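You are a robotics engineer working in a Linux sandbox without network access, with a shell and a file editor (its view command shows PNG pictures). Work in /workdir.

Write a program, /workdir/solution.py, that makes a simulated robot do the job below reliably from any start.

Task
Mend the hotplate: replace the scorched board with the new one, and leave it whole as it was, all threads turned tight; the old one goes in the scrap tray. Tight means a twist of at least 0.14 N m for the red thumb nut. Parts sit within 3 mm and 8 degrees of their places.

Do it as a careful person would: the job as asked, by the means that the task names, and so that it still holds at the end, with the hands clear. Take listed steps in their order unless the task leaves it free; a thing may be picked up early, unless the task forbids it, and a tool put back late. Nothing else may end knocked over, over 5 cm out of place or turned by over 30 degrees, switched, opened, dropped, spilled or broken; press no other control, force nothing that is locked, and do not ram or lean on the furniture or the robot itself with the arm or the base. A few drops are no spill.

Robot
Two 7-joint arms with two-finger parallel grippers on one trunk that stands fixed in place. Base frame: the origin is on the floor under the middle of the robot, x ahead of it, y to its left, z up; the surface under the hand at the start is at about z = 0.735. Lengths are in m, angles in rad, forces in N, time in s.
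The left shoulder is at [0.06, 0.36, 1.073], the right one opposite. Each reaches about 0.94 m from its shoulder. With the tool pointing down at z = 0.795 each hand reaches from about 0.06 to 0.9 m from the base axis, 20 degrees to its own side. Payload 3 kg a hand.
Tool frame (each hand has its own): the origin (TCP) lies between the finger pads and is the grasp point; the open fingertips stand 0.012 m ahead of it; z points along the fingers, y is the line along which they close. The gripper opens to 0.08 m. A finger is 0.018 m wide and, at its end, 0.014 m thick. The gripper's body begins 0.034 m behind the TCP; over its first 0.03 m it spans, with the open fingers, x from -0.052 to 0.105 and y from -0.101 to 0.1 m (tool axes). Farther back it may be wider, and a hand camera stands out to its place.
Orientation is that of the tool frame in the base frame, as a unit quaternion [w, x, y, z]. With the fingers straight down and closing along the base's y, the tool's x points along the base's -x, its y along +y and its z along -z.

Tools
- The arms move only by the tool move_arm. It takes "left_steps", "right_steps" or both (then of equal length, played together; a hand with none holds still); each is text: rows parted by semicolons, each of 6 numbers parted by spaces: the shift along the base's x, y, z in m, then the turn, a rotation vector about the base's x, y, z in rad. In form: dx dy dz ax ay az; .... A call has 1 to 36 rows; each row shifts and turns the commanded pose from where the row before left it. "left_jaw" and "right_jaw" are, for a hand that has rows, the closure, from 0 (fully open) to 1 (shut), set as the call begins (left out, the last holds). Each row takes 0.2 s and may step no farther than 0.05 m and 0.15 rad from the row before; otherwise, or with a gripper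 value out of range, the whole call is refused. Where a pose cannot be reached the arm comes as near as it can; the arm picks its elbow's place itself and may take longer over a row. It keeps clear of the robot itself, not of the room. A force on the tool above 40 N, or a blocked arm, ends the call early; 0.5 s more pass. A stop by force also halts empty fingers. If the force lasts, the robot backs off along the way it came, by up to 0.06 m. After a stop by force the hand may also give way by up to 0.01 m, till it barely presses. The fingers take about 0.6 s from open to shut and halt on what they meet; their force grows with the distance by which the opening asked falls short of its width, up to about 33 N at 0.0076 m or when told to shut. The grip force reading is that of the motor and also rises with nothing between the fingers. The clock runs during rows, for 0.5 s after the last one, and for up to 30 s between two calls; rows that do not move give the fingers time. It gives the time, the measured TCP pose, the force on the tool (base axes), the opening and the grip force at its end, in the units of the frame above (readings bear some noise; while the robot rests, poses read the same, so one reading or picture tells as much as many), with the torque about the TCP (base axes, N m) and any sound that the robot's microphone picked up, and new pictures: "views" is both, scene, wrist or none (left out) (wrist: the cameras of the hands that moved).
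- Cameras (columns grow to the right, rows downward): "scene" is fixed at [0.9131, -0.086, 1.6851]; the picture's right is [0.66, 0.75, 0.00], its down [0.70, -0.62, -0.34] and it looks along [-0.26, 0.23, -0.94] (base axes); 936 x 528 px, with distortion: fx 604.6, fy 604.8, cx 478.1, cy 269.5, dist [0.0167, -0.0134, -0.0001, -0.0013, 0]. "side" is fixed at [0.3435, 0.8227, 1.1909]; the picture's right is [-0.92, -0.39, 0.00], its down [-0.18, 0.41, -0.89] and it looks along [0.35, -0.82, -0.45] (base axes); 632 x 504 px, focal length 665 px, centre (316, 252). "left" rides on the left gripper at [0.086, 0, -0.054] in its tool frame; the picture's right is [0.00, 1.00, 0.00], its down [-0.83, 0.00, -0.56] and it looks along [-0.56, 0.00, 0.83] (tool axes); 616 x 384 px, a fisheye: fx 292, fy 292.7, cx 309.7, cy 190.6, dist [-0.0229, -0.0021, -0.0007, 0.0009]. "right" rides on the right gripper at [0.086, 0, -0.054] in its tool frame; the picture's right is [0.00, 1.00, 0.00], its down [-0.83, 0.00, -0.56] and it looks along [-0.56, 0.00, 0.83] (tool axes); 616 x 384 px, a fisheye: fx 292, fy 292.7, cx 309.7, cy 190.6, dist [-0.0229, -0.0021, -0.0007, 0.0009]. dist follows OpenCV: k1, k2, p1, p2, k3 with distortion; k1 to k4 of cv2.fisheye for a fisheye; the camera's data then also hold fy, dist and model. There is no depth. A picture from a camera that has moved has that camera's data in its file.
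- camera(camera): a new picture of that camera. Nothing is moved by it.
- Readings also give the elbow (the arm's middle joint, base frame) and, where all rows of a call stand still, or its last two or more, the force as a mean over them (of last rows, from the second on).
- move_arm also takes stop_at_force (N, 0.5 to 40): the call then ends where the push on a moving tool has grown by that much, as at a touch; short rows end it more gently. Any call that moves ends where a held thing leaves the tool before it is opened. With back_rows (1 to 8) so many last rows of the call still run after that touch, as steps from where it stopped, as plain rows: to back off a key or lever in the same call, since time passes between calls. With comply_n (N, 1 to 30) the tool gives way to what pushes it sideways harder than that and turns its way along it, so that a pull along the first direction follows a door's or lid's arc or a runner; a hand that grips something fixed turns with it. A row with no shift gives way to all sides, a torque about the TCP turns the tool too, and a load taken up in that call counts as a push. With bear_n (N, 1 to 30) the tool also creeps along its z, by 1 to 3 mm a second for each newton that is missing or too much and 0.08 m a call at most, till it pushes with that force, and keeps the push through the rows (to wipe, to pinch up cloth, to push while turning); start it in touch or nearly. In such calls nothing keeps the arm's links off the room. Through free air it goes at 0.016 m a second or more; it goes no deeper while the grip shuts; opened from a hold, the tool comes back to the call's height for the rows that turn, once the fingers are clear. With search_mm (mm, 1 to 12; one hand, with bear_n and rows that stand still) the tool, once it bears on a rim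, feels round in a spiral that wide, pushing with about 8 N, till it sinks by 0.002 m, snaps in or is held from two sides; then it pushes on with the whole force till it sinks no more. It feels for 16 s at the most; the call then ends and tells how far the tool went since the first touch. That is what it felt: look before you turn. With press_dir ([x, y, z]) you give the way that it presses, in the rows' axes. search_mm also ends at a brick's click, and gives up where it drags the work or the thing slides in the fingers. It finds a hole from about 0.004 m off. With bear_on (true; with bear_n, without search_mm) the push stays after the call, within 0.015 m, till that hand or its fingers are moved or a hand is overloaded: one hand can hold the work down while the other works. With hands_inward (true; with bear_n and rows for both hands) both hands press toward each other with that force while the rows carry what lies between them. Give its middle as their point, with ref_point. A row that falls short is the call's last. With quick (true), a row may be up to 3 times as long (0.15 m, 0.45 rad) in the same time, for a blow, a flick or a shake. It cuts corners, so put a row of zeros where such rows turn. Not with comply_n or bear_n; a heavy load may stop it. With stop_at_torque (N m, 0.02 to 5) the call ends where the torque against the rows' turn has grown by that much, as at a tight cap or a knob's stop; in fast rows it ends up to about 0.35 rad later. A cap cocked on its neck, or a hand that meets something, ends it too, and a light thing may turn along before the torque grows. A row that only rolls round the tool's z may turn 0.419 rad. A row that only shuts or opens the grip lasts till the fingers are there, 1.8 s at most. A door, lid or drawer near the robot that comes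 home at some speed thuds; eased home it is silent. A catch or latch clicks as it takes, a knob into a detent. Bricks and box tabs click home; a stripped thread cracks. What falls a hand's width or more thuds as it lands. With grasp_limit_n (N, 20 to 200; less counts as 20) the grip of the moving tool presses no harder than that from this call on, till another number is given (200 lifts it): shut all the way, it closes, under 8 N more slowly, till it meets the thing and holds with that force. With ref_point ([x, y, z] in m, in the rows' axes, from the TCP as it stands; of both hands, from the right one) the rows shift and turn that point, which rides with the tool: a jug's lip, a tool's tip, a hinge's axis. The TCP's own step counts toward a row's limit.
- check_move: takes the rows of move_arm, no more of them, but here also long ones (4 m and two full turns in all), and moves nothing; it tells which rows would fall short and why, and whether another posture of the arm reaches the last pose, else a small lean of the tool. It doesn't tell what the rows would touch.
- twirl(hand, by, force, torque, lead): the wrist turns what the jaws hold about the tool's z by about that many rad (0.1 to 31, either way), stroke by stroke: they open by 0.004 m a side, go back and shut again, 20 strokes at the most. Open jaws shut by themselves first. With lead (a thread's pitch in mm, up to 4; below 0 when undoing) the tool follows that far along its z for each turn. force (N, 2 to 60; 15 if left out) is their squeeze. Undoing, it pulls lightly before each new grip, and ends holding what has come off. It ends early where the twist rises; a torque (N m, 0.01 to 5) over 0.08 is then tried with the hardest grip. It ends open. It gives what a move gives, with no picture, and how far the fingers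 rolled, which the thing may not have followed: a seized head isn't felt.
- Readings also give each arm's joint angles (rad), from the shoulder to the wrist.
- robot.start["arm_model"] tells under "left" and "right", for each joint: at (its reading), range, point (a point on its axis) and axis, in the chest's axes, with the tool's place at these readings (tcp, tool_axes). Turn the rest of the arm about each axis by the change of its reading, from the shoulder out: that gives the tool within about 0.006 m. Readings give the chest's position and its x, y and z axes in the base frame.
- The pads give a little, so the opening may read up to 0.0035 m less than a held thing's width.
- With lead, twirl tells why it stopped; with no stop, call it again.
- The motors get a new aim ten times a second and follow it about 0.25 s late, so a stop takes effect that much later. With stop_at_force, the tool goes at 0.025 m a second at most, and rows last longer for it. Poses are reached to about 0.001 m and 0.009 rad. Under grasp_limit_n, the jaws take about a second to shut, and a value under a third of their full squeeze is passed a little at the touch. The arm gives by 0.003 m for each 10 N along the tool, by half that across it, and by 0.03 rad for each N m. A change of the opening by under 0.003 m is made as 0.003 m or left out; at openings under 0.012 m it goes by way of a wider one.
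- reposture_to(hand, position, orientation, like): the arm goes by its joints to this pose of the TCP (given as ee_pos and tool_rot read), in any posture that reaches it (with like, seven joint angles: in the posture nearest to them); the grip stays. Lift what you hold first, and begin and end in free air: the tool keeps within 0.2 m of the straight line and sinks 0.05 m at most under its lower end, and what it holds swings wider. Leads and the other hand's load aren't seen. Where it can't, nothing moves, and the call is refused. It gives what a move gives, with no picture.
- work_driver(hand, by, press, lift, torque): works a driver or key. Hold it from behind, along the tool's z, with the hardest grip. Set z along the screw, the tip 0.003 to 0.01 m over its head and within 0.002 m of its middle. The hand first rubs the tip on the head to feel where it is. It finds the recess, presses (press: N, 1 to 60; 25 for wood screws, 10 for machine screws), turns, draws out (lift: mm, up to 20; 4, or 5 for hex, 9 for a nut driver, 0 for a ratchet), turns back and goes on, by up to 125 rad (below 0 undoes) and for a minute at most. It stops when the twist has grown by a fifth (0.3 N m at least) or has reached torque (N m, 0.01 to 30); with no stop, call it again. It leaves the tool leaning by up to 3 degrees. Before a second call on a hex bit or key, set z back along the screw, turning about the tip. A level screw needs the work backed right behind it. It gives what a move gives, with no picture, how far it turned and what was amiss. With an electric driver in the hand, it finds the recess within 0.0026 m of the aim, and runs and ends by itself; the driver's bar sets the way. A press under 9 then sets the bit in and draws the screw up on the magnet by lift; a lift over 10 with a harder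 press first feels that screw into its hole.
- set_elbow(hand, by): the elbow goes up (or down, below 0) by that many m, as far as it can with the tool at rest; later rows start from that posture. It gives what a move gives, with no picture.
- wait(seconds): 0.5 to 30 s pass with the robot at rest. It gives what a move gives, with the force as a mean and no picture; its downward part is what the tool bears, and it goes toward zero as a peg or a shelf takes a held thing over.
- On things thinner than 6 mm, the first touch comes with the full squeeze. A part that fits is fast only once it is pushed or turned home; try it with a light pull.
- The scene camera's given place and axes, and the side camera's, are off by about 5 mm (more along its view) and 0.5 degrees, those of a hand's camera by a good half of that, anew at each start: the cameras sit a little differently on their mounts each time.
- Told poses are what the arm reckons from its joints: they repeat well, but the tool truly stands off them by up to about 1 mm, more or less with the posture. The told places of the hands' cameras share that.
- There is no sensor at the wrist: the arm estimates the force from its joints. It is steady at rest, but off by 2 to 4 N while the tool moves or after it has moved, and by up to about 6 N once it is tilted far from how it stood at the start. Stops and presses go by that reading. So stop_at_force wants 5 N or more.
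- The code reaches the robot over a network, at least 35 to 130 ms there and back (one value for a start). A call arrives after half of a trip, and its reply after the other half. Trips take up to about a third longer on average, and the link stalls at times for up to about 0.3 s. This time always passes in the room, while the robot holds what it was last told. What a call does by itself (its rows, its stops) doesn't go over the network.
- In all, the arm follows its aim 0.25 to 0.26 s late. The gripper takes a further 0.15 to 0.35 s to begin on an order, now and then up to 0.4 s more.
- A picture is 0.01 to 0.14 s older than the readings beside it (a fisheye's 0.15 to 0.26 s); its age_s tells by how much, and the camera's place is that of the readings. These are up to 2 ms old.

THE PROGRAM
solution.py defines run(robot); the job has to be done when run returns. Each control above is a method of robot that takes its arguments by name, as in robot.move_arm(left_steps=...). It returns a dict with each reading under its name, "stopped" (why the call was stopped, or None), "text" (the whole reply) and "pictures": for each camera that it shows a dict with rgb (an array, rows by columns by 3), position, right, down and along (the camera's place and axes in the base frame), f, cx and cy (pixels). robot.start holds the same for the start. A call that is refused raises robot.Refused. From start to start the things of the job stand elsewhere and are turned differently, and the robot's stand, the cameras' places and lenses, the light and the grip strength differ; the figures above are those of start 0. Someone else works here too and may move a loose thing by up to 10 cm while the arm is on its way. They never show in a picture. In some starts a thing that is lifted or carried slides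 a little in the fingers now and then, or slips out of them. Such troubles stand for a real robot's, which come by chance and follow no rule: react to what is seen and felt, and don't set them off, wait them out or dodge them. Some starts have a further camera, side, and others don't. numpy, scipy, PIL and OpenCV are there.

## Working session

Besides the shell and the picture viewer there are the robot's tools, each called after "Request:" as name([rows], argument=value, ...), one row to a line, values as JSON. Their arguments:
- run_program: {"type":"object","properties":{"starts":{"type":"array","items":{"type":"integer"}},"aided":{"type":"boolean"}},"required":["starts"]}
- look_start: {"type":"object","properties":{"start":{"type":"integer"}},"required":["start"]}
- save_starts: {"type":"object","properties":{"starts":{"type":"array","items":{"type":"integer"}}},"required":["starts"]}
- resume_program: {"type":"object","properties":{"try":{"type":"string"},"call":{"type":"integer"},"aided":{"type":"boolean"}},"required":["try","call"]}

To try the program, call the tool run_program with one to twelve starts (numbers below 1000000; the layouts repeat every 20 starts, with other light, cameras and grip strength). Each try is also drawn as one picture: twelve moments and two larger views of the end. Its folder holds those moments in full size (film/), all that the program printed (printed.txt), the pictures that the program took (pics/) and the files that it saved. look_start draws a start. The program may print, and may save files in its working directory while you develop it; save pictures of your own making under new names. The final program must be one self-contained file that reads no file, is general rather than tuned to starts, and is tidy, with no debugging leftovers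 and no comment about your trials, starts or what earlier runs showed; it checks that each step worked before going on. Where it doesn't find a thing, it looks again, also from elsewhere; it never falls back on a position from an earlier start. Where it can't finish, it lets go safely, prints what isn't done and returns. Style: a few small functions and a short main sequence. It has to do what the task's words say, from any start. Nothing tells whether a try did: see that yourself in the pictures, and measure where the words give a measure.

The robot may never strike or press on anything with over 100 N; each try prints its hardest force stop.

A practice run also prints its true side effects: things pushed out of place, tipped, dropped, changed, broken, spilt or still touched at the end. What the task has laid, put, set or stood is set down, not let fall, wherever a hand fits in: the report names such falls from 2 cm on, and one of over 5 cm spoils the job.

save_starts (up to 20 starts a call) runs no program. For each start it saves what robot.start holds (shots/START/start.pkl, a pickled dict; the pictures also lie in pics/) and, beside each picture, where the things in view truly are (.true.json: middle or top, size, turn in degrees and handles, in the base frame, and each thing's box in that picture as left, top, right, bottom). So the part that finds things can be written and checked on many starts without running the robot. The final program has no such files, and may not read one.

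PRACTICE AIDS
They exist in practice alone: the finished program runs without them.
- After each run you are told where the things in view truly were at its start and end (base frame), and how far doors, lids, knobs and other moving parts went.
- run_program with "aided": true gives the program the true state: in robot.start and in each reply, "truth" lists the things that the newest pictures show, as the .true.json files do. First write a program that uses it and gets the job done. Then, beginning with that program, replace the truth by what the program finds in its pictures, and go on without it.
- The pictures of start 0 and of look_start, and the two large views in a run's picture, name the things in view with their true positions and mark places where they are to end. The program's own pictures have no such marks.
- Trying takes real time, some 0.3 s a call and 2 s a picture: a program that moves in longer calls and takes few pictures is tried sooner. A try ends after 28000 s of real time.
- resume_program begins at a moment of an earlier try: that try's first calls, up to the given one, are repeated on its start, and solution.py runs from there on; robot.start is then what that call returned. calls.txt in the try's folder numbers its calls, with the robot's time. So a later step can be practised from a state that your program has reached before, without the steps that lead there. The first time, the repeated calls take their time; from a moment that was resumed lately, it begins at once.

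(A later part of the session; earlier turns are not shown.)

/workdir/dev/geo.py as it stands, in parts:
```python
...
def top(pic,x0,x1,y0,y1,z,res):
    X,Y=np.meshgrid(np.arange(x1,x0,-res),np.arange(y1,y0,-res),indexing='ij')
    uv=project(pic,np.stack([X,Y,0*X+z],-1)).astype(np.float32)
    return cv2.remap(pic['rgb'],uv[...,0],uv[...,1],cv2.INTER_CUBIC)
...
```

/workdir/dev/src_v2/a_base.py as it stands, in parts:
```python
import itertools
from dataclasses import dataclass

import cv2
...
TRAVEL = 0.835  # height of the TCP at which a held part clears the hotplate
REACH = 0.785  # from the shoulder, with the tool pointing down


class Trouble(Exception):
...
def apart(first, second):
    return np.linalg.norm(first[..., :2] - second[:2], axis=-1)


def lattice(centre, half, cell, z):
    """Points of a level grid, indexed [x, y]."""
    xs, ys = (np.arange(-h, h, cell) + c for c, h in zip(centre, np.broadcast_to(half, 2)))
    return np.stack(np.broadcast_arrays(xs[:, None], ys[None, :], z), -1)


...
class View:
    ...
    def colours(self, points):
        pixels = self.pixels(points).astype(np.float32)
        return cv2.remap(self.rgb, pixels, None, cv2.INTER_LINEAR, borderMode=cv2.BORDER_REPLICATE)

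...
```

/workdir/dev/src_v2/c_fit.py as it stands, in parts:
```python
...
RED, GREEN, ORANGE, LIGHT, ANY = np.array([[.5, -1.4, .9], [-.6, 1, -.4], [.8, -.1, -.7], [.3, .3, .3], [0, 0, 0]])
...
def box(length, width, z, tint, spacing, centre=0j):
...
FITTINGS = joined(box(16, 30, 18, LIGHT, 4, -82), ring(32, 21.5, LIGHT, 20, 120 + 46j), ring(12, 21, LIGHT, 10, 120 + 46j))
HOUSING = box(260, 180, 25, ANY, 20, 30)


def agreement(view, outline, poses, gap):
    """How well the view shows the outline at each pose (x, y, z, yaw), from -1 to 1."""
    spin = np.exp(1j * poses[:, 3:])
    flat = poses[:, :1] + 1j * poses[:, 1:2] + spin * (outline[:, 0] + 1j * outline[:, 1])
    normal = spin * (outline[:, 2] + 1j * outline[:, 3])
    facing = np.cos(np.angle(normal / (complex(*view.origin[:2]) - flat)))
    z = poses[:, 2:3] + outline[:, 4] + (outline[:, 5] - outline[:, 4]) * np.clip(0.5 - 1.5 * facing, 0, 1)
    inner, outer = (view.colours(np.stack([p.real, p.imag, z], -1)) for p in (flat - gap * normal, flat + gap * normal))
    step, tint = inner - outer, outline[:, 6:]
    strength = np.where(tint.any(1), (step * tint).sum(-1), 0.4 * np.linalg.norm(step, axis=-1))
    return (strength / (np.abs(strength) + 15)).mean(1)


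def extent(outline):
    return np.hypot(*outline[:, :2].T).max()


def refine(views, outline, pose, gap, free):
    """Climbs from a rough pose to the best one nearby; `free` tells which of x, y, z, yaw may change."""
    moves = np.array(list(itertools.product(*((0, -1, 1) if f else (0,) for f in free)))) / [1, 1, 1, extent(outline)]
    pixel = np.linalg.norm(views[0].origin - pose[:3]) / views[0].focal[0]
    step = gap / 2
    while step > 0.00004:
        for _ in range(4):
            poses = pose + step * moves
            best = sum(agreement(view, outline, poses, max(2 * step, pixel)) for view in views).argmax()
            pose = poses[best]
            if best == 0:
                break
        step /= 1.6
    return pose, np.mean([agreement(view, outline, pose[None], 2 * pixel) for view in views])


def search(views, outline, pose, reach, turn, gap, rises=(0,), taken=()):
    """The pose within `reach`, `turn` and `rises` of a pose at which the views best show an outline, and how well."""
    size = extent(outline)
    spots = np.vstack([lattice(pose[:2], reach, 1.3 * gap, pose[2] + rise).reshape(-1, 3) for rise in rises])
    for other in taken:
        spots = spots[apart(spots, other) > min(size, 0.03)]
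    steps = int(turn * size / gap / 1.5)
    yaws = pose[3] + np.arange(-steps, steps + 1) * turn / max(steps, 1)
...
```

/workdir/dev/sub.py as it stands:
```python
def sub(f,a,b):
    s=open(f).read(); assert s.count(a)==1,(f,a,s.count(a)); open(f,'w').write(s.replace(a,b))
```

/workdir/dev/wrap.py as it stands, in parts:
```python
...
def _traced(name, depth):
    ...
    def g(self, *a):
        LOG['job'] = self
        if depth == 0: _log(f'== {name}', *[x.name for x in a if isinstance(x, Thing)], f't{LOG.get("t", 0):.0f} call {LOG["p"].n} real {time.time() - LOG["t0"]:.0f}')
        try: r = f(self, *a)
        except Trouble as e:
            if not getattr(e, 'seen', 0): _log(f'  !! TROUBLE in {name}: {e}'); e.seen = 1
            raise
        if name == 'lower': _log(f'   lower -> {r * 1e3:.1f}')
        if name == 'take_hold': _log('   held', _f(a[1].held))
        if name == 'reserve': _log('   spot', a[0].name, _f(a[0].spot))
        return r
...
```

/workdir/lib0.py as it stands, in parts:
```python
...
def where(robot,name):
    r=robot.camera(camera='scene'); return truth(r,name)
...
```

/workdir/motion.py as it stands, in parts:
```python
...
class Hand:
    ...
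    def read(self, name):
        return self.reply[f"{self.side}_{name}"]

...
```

```bash
cd /workdir; f(){ grep -vE "^\s+spot|hotplate r0.008 s0.[67]|twirl|held \(|^==" runs/019_start$1/log.txt | awk -v pat="$2" -v n=$3 '$0~pat && !p{p=1} p&&c++<n'  | sed -E 's/ F\[[^]]*\]//; s/ d\([^)]*\)//; s/  +/ /g; s/TROUBLE in//' | cut -c1-100 | grep -v "F@[2-5]$"; echo; }; f 60 "DROP thumb nut 1" 34;  f 65 "DROP heat sensor" 26; f 69 "DROP thumb nut 2" 26; grep -h "tilt1[78][0-9]\|tilt9[0-9]\|tilt8[0-9]" runs/019_*/log.txt | grep "r0.008" | awk '{print $2,$3,$4,$5,$6,$NF}' | sed -E 's/\(.* / /' | sort | uniq -c | sort -k2 | head -30
```

```text
 DROP thumb nut 1 travel at (-59.6 50.1 100.4 48.5) -> (-115.6 32.7 0.0 228.9) tilt0 (-42.3 70.1 43.
 !!  lower: dropped
 v184,187,190 red thumb nut r0.12 s0.72 (762.5 297.8 736.5 -27.5) err(0.5 -1.2 1.5 0.0)
 v193,196 red thumb nut r0.008 s0.61 (762.5 297.9 735.2 -27.5) err(0.5 -1.1 0.2 0.0)
 v199,202 red thumb nut r0.008 s0.62 (762.3 297.8 735.7 -27.5) err(0.3 -1.2 0.7 0.0)
 #204 move_ p[763.6 297.4 774.1] op0.0335 F@18
 !!  park: something is in the way at the thumb nut 1
 v209,212 red thumb nut r0.008 s0.63 (762.5 297.9 735.4 -27.5) err(0.5 -1.1 0.4 0.0)
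 #214 move_ p[762.9 297.9 773.9] op0.0328 F@18
 !!  park: something is in the way at the thumb nut 1
 v219,222 red thumb nut r0.008 s0.63 (762.4 297.9 735.6 -27.5) err(0.4 -1.1 0.6 0.0)
 #224 move_ p[762.2 298.1 774.3] op0.0329 F@18
 !!  park: something is in the way at the thumb nut 1
 v229,232 red thumb nut r0.008 s0.61 (762.3 297.8 735.5 -27.5) err(0.3 -1.2 0.5 0.0)
 #234 move_ p[762.5 297.6 774.4] op0.0337 F@18
 !!  park: something is in the way at the thumb nut 1
 v239,242 red thumb nut r0.008 s0.63 (762.5 297.8 735.1 -27.5) err(0.5 -1.2 0.1 0.0)
 #244 move_ p[762.8 298.1 774.1] op0.0337 F@18
 !!  park: something is in the way at the thumb nut 1
 v249,252 red thumb nut r0.008 s0.62 (762.5 298.0 735.7 -27.5) err(0.5 -1.0 0.7 0.0)
 #254 move_ p[762.4 298.6 774. ] op0.0335 F@18
 !!  park: something is in the way at the thumb nut 1
FAIL something is in the way at the thumb nut 1
 v265,268 red thumb nut r0.008 s0.67 (817.2 236.0 777.9 -76.0) err(0.2 -0.0 -0.1 0.0)
 #270 move_ p[817.3 235.3 791.4] op0.0335 
 v275,278 red thumb nut r0.008 s0.70 (816.7 236.6 779.8 104.0) err(0.7 -0.4 -0.2 0.0)
 #280 move_ p[816.4 236.8 794.7] op0.033 
 v285,288 red thumb nut r0.008 s0.68 (816.1 237.2 782.3 104.5) err(1.1 -0.8 0.3 0.0)

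 DROP heat sensor travel at (-67.0 -49.6 99.2 15.4) -> (-159.8 -56.8 2.0 24.6) tilt0
 !!  lower: dropped
 v68,71,74 heat sensor r0.12 s0.75 (605.7 351.5 736.8 -71.3) err(-0.3 -0.5 -0.2 0.0)
 v77,80 heat sensor r0.008 s0.64 (605.8 351.4 736.5 -71.3) err(-0.2 -0.6 -0.5 0.0)
 v83,86 heat sensor r0.008 s0.64 (605.9 351.5 736.1 -71.3) err(-0.1 -0.5 -0.9 0.0)
 #88 move_ p[605.9 351.5 761.1] op0.0355 F@21
 !!  park: something is in the way at the heat sensor
 v93,96 heat sensor r0.008 s0.65 (605.7 351.2 736.7 -71.3) err(-0.3 0.2 -0.3 0.0)
 #98 move_ p[605.8 351. 766.2] op0.0355 F@20
 !!  park: something is in the way at the heat sensor
 v103,106 heat sensor r0.008 s0.65 (606.6 351.0 736.6 -71.3) err(-0.4 -0.0 -0.4 0.0)
 #108 move_ p[606.8 351.1 766.3] op0.0359 F@20
 !!  park: something is in the way at the heat sensor
 v113,116 heat sensor r0.008 s0.63 (606.1 351.2 736.4 -71.3) err(-0.9 0.2 -0.6 0.0)
 #118 move_ p[606.4 350.2 761.6] op0.0364 F@21
 !!  park: something is in the way at the heat sensor
 v123,126 heat sensor r0.008 s0.65 (606.9 351.3 736.3 -71.3) err(-0.1 -0.7 -0.7 0.0)
 #128 move_ p[607. 351.6 761.1] op0.0364 F@21
 !!  park: something is in the way at the heat sensor
 v133,136 heat sensor r0.008 s0.64 (607.1 351.2 736.1 -71.3) err(0.1 0.2 -0.9 0.0)
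 #138 move_ p[606.3 351.3 766. ] op0.0364 F@20

 DROP thumb nut 2 travel at (-169.7 77.4 99.7 112.1) -> (-154.4 48.3 0.0 17.2) tilt0 (-230.5 85.8 -3
 !!  lower: dropped
 v227,230,233 red thumb nut r0.12 s0.58 (672.1 413.4 739.9 26.6) err(1.1 -3.6 7.9 0.0) tilt92
 v236,239 red thumb nut r0.008 s0.40 (673.4 412.6 740.8 26.6) err(2.4 -4.4 8.8 0.0) tilt92
 v242,245,248 red thumb nut r0.12 s0.59 (673.5 415.8 733.6 26.6) err(2.5 -1.2 1.6 0.0) tilt92
 v251,254 red thumb nut r0.008 s0.43 (673.1 412.7 740.7 26.6) err(2.1 -4.3 8.7 0.0) tilt92
 v257,260 red thumb nut r0.008 s0.43 (673.5 412.5 740.6 26.6) err(2.5 -4.5 8.6 0.0) tilt92
 #262 move_ p[674.2 412.3 766.1] op0.0333 F@20
 !!  park: something is in the way at the thumb nut 2
 v267,270 red thumb nut r0.008 s0.42 (673.9 412.7 741.0 26.6) err(1.9 -4.3 9.0 0.0) tilt92
 v273,276,279 red thumb nut r0.12 s0.61 (672.5 413.5 739.7 26.6) err(0.5 -3.5 7.7 0.0) tilt92
 v282,285 red thumb nut r0.008 s0.42 (674.0 412.5 740.5 26.6) err(2.0 -4.5 8.5 0.0) tilt92
 v288,291,294 red thumb nut r0.12 s0.62 (673.9 415.9 734.0 26.6) err(1.9 -1.1 2.0 0.0) tilt92
 v297,300 red thumb nut r0.008 s0.44 (673.3 412.8 740.4 26.6) err(1.3 -4.2 8.4 0.0) tilt92
 #302 move_ p[674.2 412.3 761.2] op0.033 F@21
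 !!  park: something is in the way at the thumb nut 2
 v307,310 red thumb nut r0.008 s0.41 (675.0 412.3 740.7 26.6) err(3.0 -3.7 8.7 0.0) tilt92
 v313,316,319 red thumb nut r0.12 s0.63 (673.1 415.9 737.2 26.6) err(1.1 -0.1 5.2 0.0) tilt92
 v322,325 red thumb nut r0.008 s0.42 (674.3 412.6 740.6 26.6) err(2.3 -3.4 8.6 0.0) tilt92
 #327 move_ p[674.7 412.2 767. ] op0.0333 F@19
 !!  park: something is in the way at the thumb nut 2
 v332,335 red thumb nut r0.008 s0.41 (675.2 414.3 740.4 26.6) err(2.2 -3.7 8.4 0.0) tilt92
 v338,341,344 red thumb nut r0.12 s0.63 (675.5 417.5 734.9 26.6) err(2.5 -0.5 2.9 0.0) tilt92

      1 air duct r0.008 s0.35  tilt90
      1 air duct r0.008 s0.48  tilt90
      1 air duct r0.008 s0.51  tilt180
      1 air duct r0.008 s0.51  tilt90
      4 air duct r0.008 s0.52  tilt90
      3 air duct r0.008 s0.53  tilt90
      1 air duct r0.008 s0.54  tilt180
      4 air duct r0.008 s0.54  tilt90
      1 air duct r0.008 s0.55  tilt180
      1 air duct r0.008 s0.55  tilt90
      3 air duct r0.008 s0.56  tilt90
      1 heat sensor r0.008 s0.31  tilt89
      1 heat sensor r0.008 s0.42  tilt89
      1 heat sensor r0.008 s0.43  tilt86
      1 heat sensor r0.008 s0.47  tilt86
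      2 heat sensor r0.008 s0.81  tilt180
      5 heat sensor r0.008 s0.82  tilt180
      2 red thumb nut r0.008 s0.17 tilt180
      3 red thumb nut r0.008 s0.18 tilt180
      1 red thumb nut r0.008 s0.19 tilt180
      2 red thumb nut r0.008 s0.20 tilt180
      7 red thumb nut r0.008 s0.21 tilt180
      1 red thumb nut r0.008 s0.24 tilt180
      2 red thumb nut r0.008 s0.25 tilt180
      1 red thumb nut r0.008 s0.39 tilt90
      1 red thumb nut r0.008 s0.40 tilt92
      3 red thumb nut r0.008 s0.41 tilt92
      5 red thumb nut r0.008 s0.42 tilt92
      4 red thumb nut r0.008 s0.43 tilt92
      2 red thumb nut r0.008 s0.44 tilt90
```

```bash
cd /workdir; python3 - <<'E'
exec(open('dev/sub.py').read())
f='src/c_fit.py'; s=open(f).read()
i=s.index('def agreement')
s=s[:i]+'''def agreement(view, outline, poses, gap):
    """How well the view shows the outline, from -1 to 1, at each pose with the lean (x, y) of its top."""
    centre, spin, lean = poses[:, :1] + 1j * poses[:, 1:2], np.exp(1j * poses[:, 3:4]), poses[:, 4:5] + 1j * poses[:, 5:]
    arm, normal = spin * (outline[:, 0] + 1j * outline[:, 1]), spin * (outline[:, 2] + 1j * outline[:, 3])
    facing = np.cos(np.angle(normal / (complex(*view.origin[:2]) - centre - arm)))
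    height = outline[:, 4] + (outline[:, 5] - outline[:, 4]) * np.clip(0.5 - 1.5 * facing, 0, 1)
    dip = (arm * lean.conj()).real
    flat, z = centre + arm + lean * (height - outline[:, 5].max() - dip / 2), poses[:, 2:3] + height - dip
    inner, outer = (view.colours(np.stack([p.real, p.imag, z], -1)) for p in (flat - gap * normal, flat + gap * normal))
    step, tint = inner - outer, outline[:, 6:]
    strength = np.where(tint.any(1), (step * tint).sum(-1), 0.4 * np.linalg.norm(step, axis=-1))
    return (strength / (np.abs(strength) + 15)).mean(1)


def extent(outline):
    return np.hypot(*outline[:, :2].T).max()


def refine(views, outline, pose, gap, free):
    """Climbs from a rough pose and lean to the best nearby; `free` tells which of the six may change."""
    moves = np.array(list(itertools.product(*((0, -1, 1) if f else (0,) for f in free))))
    moves = moves / np.repeat([1, extent(outline)], 3)
    pixel = np.linalg.norm(views[0].origin - pose[:3]) / views[0].focal[0]
    step = gap / 2
    while step > 0.00004:
        for _ in range(4):
            poses = pose + step * moves
            best = sum(agreement(view, outline, poses, max(2 * step, pixel)) for view in views).argmax()
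            pose = poses[best]
            if best == 0:
                break
        step /= 1.6
    return Fit(np.mean([agreement(view, outline, pose[None], 2 * pixel) for view in views]), pose[:4], pose[4:])


def search(views, outline, pose, reach, turn, gap, rises=(0,), taken=(), leans=(LEVEL,)):
    """The best fit of an outline within `reach`, `turn` and `rises` of a pose, and away from the poses `taken`."""
    size = extent(outline)
    spots = np.vstack([lattice(pose[:2], reach, 1.3 * gap, pose[2] + rise).reshape(-1, 3) for rise in rises])
    for other in taken:
        spots = spots[apart(spots, other) > min(size, 0.03)]
    steps = int(turn * size / gap / 1.5)
    yaws = pose[3] + np.arange(-steps, steps + 1) * turn / max(steps, 1)
    poses = np.vstack([np.c_[spots, np.tile([yaw, *lean], (len(spots), 1))] for yaw in yaws for lean in leans])
    sparse = outline[::max(1, len(outline) // 36)]
    scores = [sum(agreement(view, sparse, chunk, gap) for view in views)
              for chunk in np.array_split(poses, len(poses) // 2000 + 1)]
    poses, fits = poses[np.argsort(-np.concatenate(scores))[:2000]], []
    while len(poses) and len(fits) < 6:
        fits.append(refine(views, outline, poses[0], gap, (1, 1, len(views) > 1, turn, *[np.any(leans)] * 2)))
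        poses = poses[np.abs((poses - poses[0]) * np.repeat([1, size], 3)).max(1) > 2 * gap]
    return max(fits, key=lambda fit: fit.score)
'''
s=s.replace('''HOUSING = box(260, 180, 25, ANY, 20, 30)
''','''HOUSING = box(260, 180, 25, ANY, 20, 30)
LEANS = list(itertools.product(np.linspace(-0.45, 0.45, 7), repeat=2))
Fit = namedtuple("Fit", "score pose lean")
''')
open(f,'w').write(s)
sub('src/a_base.py','import itertools\n','import itertools\nfrom collections import namedtuple\n')
sub('src/a_base.py','''with the tool pointing down
''','''with the tool pointing down
LEVEL = (0.0, 0.0)
''')
E
cat dev/rv.py dev/load.py | head -60
```

```text
exec(open('/workdir/dev/load.py').read())
import re
def V(run,n):
    d=pickle.load(open(f'/workdir/runs/{run}/v{n}.pkl','rb')); return View(d['pic'],d['mount']),d
KIND={'red thumb nut':NUT,'heat sensor':SENSOR,'heating coil':COIL,'air duct':DUCT,'board':BOARD,'scrap tray':TRAY,'stud':STUD,'hotplate':BASE,'winding':WINDING}
def fits(run):
    out=[]
    for l in open(f'/workdir/runs/{run}/log.txt'):
        m=re.match(r'\s+v(\d+) (.+?) r([\d.]+) s([-\d.]+) \(([^)]*)\) d\(([^)]*)\)',l)
        if m:
            f=lambda s:np.array([float(x) for x in s.split()])*[1e-3,1e-3,1e-3,np.pi/180]
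            out.append(dict(n=int(m[1]),kind=m[2],reach=float(m[3]),score=float(m[4]),pose=f(m[5]),d=f(m[6])))
    return out
def show(run,ns,size=380,cols=4,**k):
    ims=[]
    for f in fits(run):
        if f['n'] in ns:
            v,d=V(run,f['n']); ims.append(overlay(v,KIND[f['kind']],f['pose'],size,f"{f['n']} {f['kind']} {f['score']}",**k))
    grid(ims,cols)
import glob,sys,pickle,numpy as np,cv2,time
sys.path.insert(0,'/workdir/dev')
for _f in sorted(glob.glob('/workdir/src/*.py')): exec(compile(open(_f).read(),_f,'exec'))
from geo import L,LP,grid,start,things
RUNS=['011_start2','011_start3','011_start4','011_start5','011_start6','011_start13','011_start15','010_start16']
def tr(d,name):
    t=d['truth']; t=t['things'] if isinstance(t,dict) else t
    return [x for x in t if x['name']==name]
np.set_printoptions(suppress=True,linewidth=220)
MOUNT=pickle.load(open('/workdir/dev/mounts.pkl','rb'))
X1=np.array([1.4,2.2,3.55,-0.5,2.6,-2.5])*1e-3
def VW(run,tag):
    d=LP(run,tag); m=MOUNT.get(run,X1)
    if run.startswith('01') and f"012_start{run.split('start')[1]}" in MOUNT: m=MOUNT[f"012_start{run.split('start')[1]}"]
    return View(d['pic'],m),d
def tpose(t):
    off={'heating coil':(-0.0115,0),'new board':(-0.02,-0.004),'scorched board':(-0.02,-0.004),'hotplate':(-0.03,0)}.get(t['name'],(0,0))
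    y=np.radians(t['yaw']); return np.r_[np.array(t['centre'][:2])+about_z(y)[:2,:2]@off,t['foot_top_z'][0],y]
def samples(v,o,pose):
    spin=np.exp(1j*pose[3]); flat=pose[0]+1j*pose[1]+spin*(o[:,0]+1j*o[:,1]); n=spin*(o[:,2]+1j*o[:,3])
    f=np.cos(np.angle(n/(complex(*v.origin[:2])-flat))); z=pose[2]+o[:,4]+(o[:,5]-o[:,4])*np.clip(0.5-1.5*f,0,1)
    return np.stack([flat.real,flat.imag,z],-1),n
def overlay(v,o,pose,size=380,text='',g=1.3,h=None):
    u=v.pixels(samples(v,o,pose)[0]); lo,hi=np.clip(u.min(0),0,[616,384]),np.clip(u.max(0),0,[616,384]); c=(lo+hi)/2; h=h or max((hi-lo).max()*0.6,12); s=size/2/h
    im=cv2.warpAffine(v.picture['rgb'],np.array([[s,0,size/2-c[0]*s],[0,s,size/2-c[1]*s]]),(size,size),flags=cv2.INTER_CUBIC)
    im=(255*(im/255.)**(1/g)).astype(np.uint8)
    for q in (u-c)*s+size/2: cv2.circle(im,tuple((q*16).astype(int)),20,(0,255,255),-1,cv2.LINE_AA,4)
    cv2.putText(im,text,(3,14),0,0.45,(255,255,0),1); return im
def diff(p,q): return np.round(np.r_[(p-q)[:3]*1e3,np.degrees(wrap(p[3]-q[3]))],1)
BASE=joined(FITTINGS,*(placed(STUD,post) for post in POSTS)); WHOLE=joined(FITTINGS,placed(WINDING,0j,36),*(placed(NUT[::2],post,43) for post in POSTS))
```

```bash
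cd /workdir && ls && ls dev src && cat src/a_base.py src/b_cal.py src/c_fit.py
```

```text
__pycache__
dev
lib0.py
motion.py
pics
runs
shots
solution.py
src
start0
dev:
a.png
b.png
build.py
cal.py
crop.py
drops.py
geo.py
load.py
maps.py
mont.py
mounts.pkl
rect.py
rv.py
src_v1
src_v2
stats.py
sub.py
tl.py
wide.py
wrap.py
x_drop.py
x_sensor.py
x_t.py

src:
a_base.py
b_cal.py
c_fit.py
d_map.py
e_hand.py
f_job.py
import itertools
from collections import namedtuple
from dataclasses import dataclass

import cv2
import numpy as np
from scipy import ndimage
from scipy.optimize import least_squares
from scipy.spatial.transform import Rotation

TABLE = 0.735
TRAVEL = 0.835  # height of the TCP at which a held part clears the hotplate
REACH = 0.785  # from the shoulder, with the tool pointing down
LEVEL = (0.0, 0.0)


class Trouble(Exception):
    """A step that did not work."""


# ---------------------------------------------------------------- geometry (a pose is x, y, z, yaw)

def rot(vector):
    return Rotation.from_rotvec(vector).as_matrix()


def about_z(yaw):
    return rot([0.0, 0.0, yaw])


def wrap(angle, period=2 * np.pi):
    return (angle + period / 2) % period - period / 2


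def compose(frame, local):
    return np.r_[frame[:3] + about_z(frame[3]) @ local[:3], frame[3] + local[3]]


def inverse(pose):
    return -np.r_[about_z(-pose[3]) @ pose[:3], pose[3]]


def at_height(pose, z):
    return np.array([pose[0], pose[1], z, pose[3]])


def apart(first, second):
    return np.linalg.norm(first[..., :2] - second[:2], axis=-1)


def lattice(centre, half, cell, z):
    """Points of a level grid, indexed [x, y]."""
    xs, ys = (np.arange(-h, h, cell) + c for c, h in zip(centre, np.broadcast_to(half, 2)))
    return np.stack(np.broadcast_arrays(xs[:, None], ys[None, :], z), -1)


# ---------------------------------------------------------------- seeing

class View:
    """A picture of a fisheye hand camera; `mount` corrects the camera's told place."""

    def __init__(self, picture, mount):
        self.picture, self.rgb = picture, cv2.GaussianBlur(picture["rgb"].astype(np.float32), (0, 0), 0.6)
        told = Rotation.from_matrix(np.array([picture[k] for k in ("right", "down", "along")]).T).as_matrix()
        self.origin, self.axes = picture["position"] + told @ mount[:3], told @ rot(mount[3:])
        self.focal = np.array([picture["f"], picture["fy"]])
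        self.centre = np.array([picture["cx"], picture["cy"]])

    def bend(self, angle):
        return np.polyval([*self.picture["dist"][3::-1], 1.0], angle**2)

    def pixels(self, points):
        local = (points - self.origin) @ self.axes
        radius = np.hypot(local[..., 0], local[..., 1]) + 1e-12
        angle = np.arctan2(radius, local[..., 2])
        return local[..., :2] * (angle * self.bend(angle) / radius)[..., None] * self.focal + self.centre

    def on_plane(self, pixels, z):
        flat = (pixels - self.centre) / self.focal
        angle = radius = np.linalg.norm(flat, axis=-1, keepdims=True) + 1e-12
        for _ in range(5):
            angle = radius / self.bend(angle)
        ray = np.concatenate([flat / radius * np.sin(angle), np.cos(angle)], -1) @ self.axes.T
        return self.origin + ray * (z - self.origin[2]) / ray[..., 2:]

    def colours(self, points):
        pixels = self.pixels(points).astype(np.float32)
        return cv2.remap(self.rgb, pixels, None, cv2.INTER_LINEAR, borderMode=cv2.BORDER_REPLICATE)

    def sees(self, points, slant=2.2):
        """Which points lie in the picture, clear of the fingers and not too aslant."""
        column, row = np.moveaxis(self.pixels(points), -1, 0)
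        ray = points - self.origin
        steep = np.linalg.norm(ray, axis=-1) < -slant * ray[..., 2]
        return steep & (row > 6) & (row < 262) & (np.hypot(column - 308, row - 192) < 290)


def table_matches(views, centre, cell=0.0008):
    """Pixels of the same spots of the table's pattern in each pair of views."""
    points = lattice(centre, 0.22, cell, TABLE)
    flats = []
    for view in views:
        grey = view.colours(points).mean(2)
        seen = view.sees(points).astype(np.float32)
        level = cv2.blur(grey * seen, (91, 91)) / (cv2.blur(seen, (91, 91)) + 1e-6) + 1
        flats.append((np.clip(95 * cv2.GaussianBlur(grey, (0, 0), 1.2) / level, 0, 255).astype(np.uint8), seen > 0))
    for i, j in itertools.combinations(range(len(views)), 2):
        (first, seen), (second, also) = flats[i], flats[j]
        shared = cv2.erode((seen & also).astype(np.uint8), np.ones((19, 19)))
        here = cv2.goodFeaturesToTrack(first, 200, 0.08, 20, mask=shared, blockSize=9)
        if here is None:
            continue
        there, found, error = cv2.calcOpticalFlowPyrLK(first, second, here, None, winSize=(19, 19), maxLevel=2)
        good = (found[:, 0] > 0) & (error[:, 0] < 10)
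        spots = (points[0, 0] + np.c_[each[good, 0, ::-1] * cell, np.zeros(good.sum())] for each in (here, there))
        yield [(k, views[k].pixels(spot)) for k, spot in zip((i, j), spots)]


def calibrate(pictures, centre):
    """The camera's true place on its mount: the one with which all pictures agree on the table."""
    def gaps(mount):
        views = [View(picture, mount) for picture in pictures]
        ends = [[views[k].on_plane(pixels, TABLE)[:, :2] for k, pixels in pair] for pair in matches]
        return np.concatenate([a - b for a, b in ends]).ravel()

    mount = np.zeros(6)
    for scales in ((0.003, 0.0006), (0.0002,)):
        matches = list(table_matches([View(picture, mount) for picture in pictures], centre))
        for scale in scales:
            mount = least_squares(gaps, mount, loss="cauchy", f_scale=scale, x_scale=0.001, gtol=1e-12).x
    return mount, np.sum(np.abs(gaps(mount)) < 0.0004) // 2, np.median(np.abs(gaps(mount)))


# An outline is a list of edge points, given in mm in the thing's own frame. A row holds: place (2),
# outward normal (2), height where the edge faces the camera and where it faces away (2), and the
# colour step from outside to inside (3; zeros for a step of any kind).
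RED, GREEN, ORANGE, LIGHT, ANY = np.array([[.5, -1.4, .9], [-.6, 1, -.4], [.8, -.1, -.7], [.3, .3, .3], [0, 0, 0]])


def edges(places, normals, z, tint):
    places, normals = np.asarray(places) / 1000, np.asarray(normals)
    rest = np.tile([*np.broadcast_to(z, 2) / 1000, *tint], (len(places), 1))
    return np.c_[places.real, places.imag, normals.real, normals.imag, rest]


def ring(radius, z, tint, count, centre=0j, growth=0.0):
    turns = (np.arange(count) + 0.5) / count
    normals = np.exp(2j * np.pi * turns)
    return edges(centre + (radius + growth * turns) * normals, normals, z, tint)


def box(length, width, z, tint, spacing, centre=0j):
    sides = []
    for normal, depth, span in ((1, length, width), (1j, width, length), (-1, length, width), (-1j, width, length)):
        count = round(span / spacing)
        along = ((np.arange(count) + 0.5) / count - 0.5) * span
        sides.append(edges(centre + normal * (depth / 2 + 1j * along), np.full(count, normal + 0j), z, tint))
    return np.vstack(sides)


def joined(*outlines):
    return np.vstack(outlines)


def placed(outline, centre, z=0.0):
    return outline + np.r_[centre.real, centre.imag, 0, 0, z, z, 0, 0, 0] / 1000


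POSTS = 82 * np.exp(2j * np.pi * np.arange(3) / 3)
NUT = joined(ring(10.8, (3, 11.8), RED, 40), ring(3, 11.8, ANY, 16))
SENSOR = joined(ring(12, (0.3, 11.2), ANY, 24), ring(12, 11.2, LIGHT, 32), ring(5.2, 13, ANY, 16))
WINDING = joined(ring(63.1, 6.8, ORANGE, 48, growth=2.6), ring(21.1, 6.8, -ORANGE, 16, growth=2.6))
COIL = joined(WINDING, ring(17, 18, ANY, 16), ring(6, 18, -LIGHT, 12),
              *(ring(radius, 7, ANY, 20, lug) for lug in POSTS for radius in (3.8, 9)))
DUCT = box(40, 32, (20.3, 21.5), ANY, 3)
BOARD = joined(box(100, 58, 1.6, GREEN, 4, 20 + 4j), box(14, 29, 15.6, ANY, 5, 53 - 3.5j),
               box(36, 24, 19.6, LIGHT, 5), *(ring(3, 1.6, -GREEN, 8, x + 25j) for x in (-24, 64)))
TRAY = box(150, 110, (0, 22), ORANGE, 10)
STUD = joined(ring(2.5, (43, 50), LIGHT, 24), ring(1.5, 52, LIGHT, 8))
FITTINGS = joined(box(16, 30, 18, LIGHT, 4, -82), ring(32, 21.5, LIGHT, 20, 120 + 46j), ring(12, 21, LIGHT, 10, 120 + 46j))
HOUSING = box(260, 180, 25, ANY, 20, 30)
LEANS = list(itertools.product(np.linspace(-0.45, 0.45, 7), repeat=2))
Fit = namedtuple("Fit", "score pose lean")


def agreement(view, outline, poses, gap):
    """How well the view shows the outline, from -1 to 1, at each pose with the lean (x, y) of its top."""
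    centre, spin, lean = poses[:, :1] + 1j * poses[:, 1:2], np.exp(1j * poses[:, 3:4]), poses[:, 4:5] + 1j * poses[:, 5:]
    arm, normal = spin * (outline[:, 0] + 1j * outline[:, 1]), spin * (outline[:, 2] + 1j * outline[:, 3])
    facing = np.cos(np.angle(normal / (complex(*view.origin[:2]) - centre - arm)))
    height = outline[:, 4] + (outline[:, 5] - outline[:, 4]) * np.clip(0.5 - 1.5 * facing, 0, 1)
    dip = (arm * lean.conj()).real
    flat, z = centre + arm + lean * (height - outline[:, 5].max() - dip / 2), poses[:, 2:3] + height - dip
    inner, outer = (view.colours(np.stack([p.real, p.imag, z], -1)) for p in (flat - gap * normal, flat + gap * normal))
    step, tint = inner - outer, outline[:, 6:]
    strength = np.where(tint.any(1), (step * tint).sum(-1), 0.4 * np.linalg.norm(step, axis=-1))
    return (strength / (np.abs(strength) + 15)).mean(1)


def extent(outline):
    return np.hypot(*outline[:, :2].T).max()


def refine(views, outline, pose, gap, free):
    """Climbs from a rough pose and lean to the best nearby; `free` tells which of the six may change."""
    moves = np.array(list(itertools.product(*((0, -1, 1) if f else (0,) for f in free))))
    moves = moves / np.repeat([1, extent(outline)], 3)
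    pixel = np.linalg.norm(views[0].origin - pose[:3]) / views[0].focal[0]
    step = gap / 2
    while step > 0.00004:
        for _ in range(4):
            poses = pose + step * moves
            best = sum(agreement(view, outline, poses, max(2 * step, pixel)) for view in views).argmax()
            pose = poses[best]
            if best == 0:
                break
        step /= 1.6
    return Fit(np.mean([agreement(view, outline, pose[None], 2 * pixel) for view in views]), pose[:4], pose[4:])


def search(views, outline, pose, reach, turn, gap, rises=(0,), taken=(), leans=(LEVEL,)):
    """The best fit of an outline within `reach`, `turn` and `rises` of a pose, and away from the poses `taken`."""
    size = extent(outline)
    spots = np.vstack([lattice(pose[:2], reach, 1.3 * gap, pose[2] + rise).reshape(-1, 3) for rise in rises])
    for other in taken:
        spots = spots[apart(spots, other) > min(size, 0.03)]
    steps = int(turn * size / gap / 1.5)
    yaws = pose[3] + np.arange(-steps, steps + 1) * turn / max(steps, 1)
    poses = np.vstack([np.c_[spots, np.tile([yaw, *lean], (len(spots), 1))] for yaw in yaws for lean in leans])
    sparse = outline[::max(1, len(outline) // 36)]
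    scores = [sum(agreement(view, sparse, chunk, gap) for view in views)
              for chunk in np.array_split(poses, len(poses) // 2000 + 1)]
    poses, fits = poses[np.argsort(-np.concatenate(scores))[:2000]], []
    while len(poses) and len(fits) < 6:
        fits.append(refine(views, outline, poses[0], gap, (1, 1, len(views) > 1, turn, *[np.any(leans)] * 2)))
        poses = poses[np.abs((poses - poses[0]) * np.repeat([1, size], 3)).max(1) > 2 * gap]
    return max(fits, key=lambda fit: fit.score)
```

```bash
cd /workdir && cat src/d_map.py src/e_hand.py
```

```text
def bare_table(views, points):
    """Where the table is bare: two views agree on its pattern there, and nothing plain or green covers it."""
    flats = [(cv2.GaussianBlur(view.colours(points), (0, 0), 0.7), view.sees(points)) for view in views]
    bare, near = np.zeros(points.shape[:2], bool), np.ones((3, 3))
    for (first, seen), (second, also) in itertools.combinations(flats, 2):
        a, b = np.log(first + 15), np.log(second + 15)
        a -= cv2.blur(np.clip(a - b, -0.4, 0.4), (21, 21))
        differs = np.maximum(a - cv2.dilate(b, near), cv2.erode(b, near) - a).max(2) > 0.13
        plain = ndimage.distance_transform_edt(cv2.morphologyEx(b, cv2.MORPH_GRADIENT, near).max(2) < 0.2) > 13
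        covered = cv2.dilate(plain.astype(np.uint8), np.ones((29, 29))) | (second @ GREEN > 0.16 * second.mean(2))
        bare |= seen & also & ~ndimage.binary_dilation(differs | (covered > 0), near, 3)
    return bare


# ---------------------------------------------------------------- moving

class Hand:
    """An arm with its gripper pointing down. At yaw 0 its camera looks down and ahead."""

    def __init__(self, robot, side):
        self.robot, self.side, self.sign = robot, side, 1 if side == "left" else -1
        self.shoulder = np.array([0.06, 0.36 * self.sign])
        self.mount, self.load = np.zeros(6), None
        self.note(robot.start)
        self.aim = self.pose

    def note(self, reply):
        self.reply, self.opening = reply, reply[f"{self.side}_opening"]
        position = np.array(reply[f"{self.side}_ee_pos"])
        axes = Rotation.from_quat(np.roll(reply[f"{self.side}_tool_rot"], -1)).as_matrix()
        rough = self.bearing(position) + self.sign * reply[f"{self.side}_joint angles"][6]
        self.pose = np.r_[position, rough + wrap(np.arctan2(-axes[0, 1], axes[1, 1]) - rough)]
        self.lean = np.cross(axes[:, 2], [0, 0, -1.0])

    def bearing(self, position):
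        return np.arctan2(*(position[:2] - self.shoulder)[::-1])

    def reaches(self, pose):
        return apart(pose, self.shoulder) <= REACH

    def holds(self, part):
        return abs(self.opening - part.width + 0.001) < 0.002

    def play(self, rows, width=None, **options):
        options[f"{self.side}_steps"] = ";".join(" ".join(f"{value:.6f}" for value in row) for row in rows)
        if width is not None:
            options[f"{self.side}_jaw"] = 1 - width / 0.08
        self.note(self.robot.move_arm(**options))

    def grip(self, width):
        self.play(np.zeros((1, 6)), width)

    def heard(self, sound):
        return sound in self.reply.get("heard", "")

    def go(self, pose, step=0.04, width=None, force=None):
        """Goes straight to a pose; with `force`, a touch may end the move. Tells whether it arrived."""
        shift = pose - self.aim
        count = int(np.clip(np.ceil(max(np.linalg.norm(shift[:3]) / step, abs(shift[3]) / 0.4)), 1, 36))
        lean = self.lean[:2] if np.linalg.norm(self.lean) > 0.012 else np.zeros(2)
        options = {"stop_at_force": force} if force else {"quick": abs(shift[3]) / count > 0.14}
        self.play([np.r_[shift[:3], lean, shift[3]] / count] * count, width, **options)
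        arrived = not self.reply["stopped"] and np.abs((self.pose - pose) * [1, 1, 1, 0.1]).max() < 0.006
        self.aim = pose if arrived else self.pose
        if self.load and not self.holds(self.load):
            raise Trouble(f"the {self.load.name} slipped out of the fingers")
        if not arrived and not force:
            raise Trouble(f"the {self.side} hand did not arrive ({self.reply['stopped']})")
        return arrived

    def rise(self, by, step, force=None):
        self.go(at_height(self.aim, self.aim[2] + by), step, force=force)

    def travel(self, pose, width=None):
        """Goes to a pose over the top of everything, with the wrist inside its range."""
        middle = self.bearing(pose) - 0.8 * self.sign
        pose = np.r_[pose[:3], middle + wrap(pose[3] - middle)]
        if np.abs((pose - self.aim) * [1, 1, 0, 0.05]).max() > 0.015:
            if self.aim[2] < TRAVEL - 0.003:
                self.go(at_height(self.aim, TRAVEL), 0.02)
            if pose[2] < TRAVEL:
                self.go(at_height(pose, TRAVEL), width=width)
        self.go(pose, width=width)

    def descend(self, z, step):
        """Goes down to a height or until something is firmly in the way; tells how far short it fell."""
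        goal = at_height(self.aim, z)
        for _ in range(5):
            before = self.pose[2]
            if self.go(goal, step, force=7) or before - self.pose[2] < 0.001:
                break
        return self.pose[2] - z

    def look_from(self, x, y, z, yaw=0.0):
        """A view from the given pose of the TCP, or from the nearest one in reach."""
        out = np.array([x, y]) - self.shoulder
        self.travel(np.r_[self.shoulder + out * min(1, REACH / np.linalg.norm(out)), z, yaw], 0.08)
        self.note(self.robot.wait(seconds=0.7))
        self.aim = self.aim + 0.3 * (self.pose - self.aim)
        return View(self.robot.camera(camera=self.side)["pictures"][self.side], self.mount)

    def look_round(self, place, z, back, turns):
        """Views of a place from several sides, with the TCP `back` short of it."""
        yaws = self.bearing(place) + self.sign * np.array(turns)
        return [self.look_from(place[0] - back * np.cos(yaw), place[1] - back * np.sin(yaw), z, yaw) for yaw in yaws]

    def twirl(self, **options):
        self.note(self.robot.twirl(hand=self.side, force=30, **options))
        self.aim = self.pose
        return self.reply["stopped"] or "", abs(self.reply["fingers rolled"])

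    def rest(self):
        self.travel(np.array([0.40, 0.45 * self.sign, 1.0, 0.0]), 0.08)

    def calibrate(self, x, y):
        stops = [(0.04, -0.04, 0.86, 0), (0, 0, 0.86, 1.5), (0, 0, 0.805, 0.3), (0.04, 0.04, 0.86, -0.6),
                 (0, 0, 0.86, -1.5), (0, 0, 0.805, -3.0), (0, 0, 0.93, -1.5)]
        pictures = [self.look_from(x + dx, y + dy, z, self.sign * yaw).picture for dx, dy, z, yaw in stops]
        self.mount, agreeing, _ = calibrate(pictures, (x, y))
        if agreeing < 40 or np.abs(self.mount[:3]).max() > 0.015:
            self.mount = np.zeros(6)
            raise Trouble(f"the {self.side} camera's pictures do not agree on the table")
```

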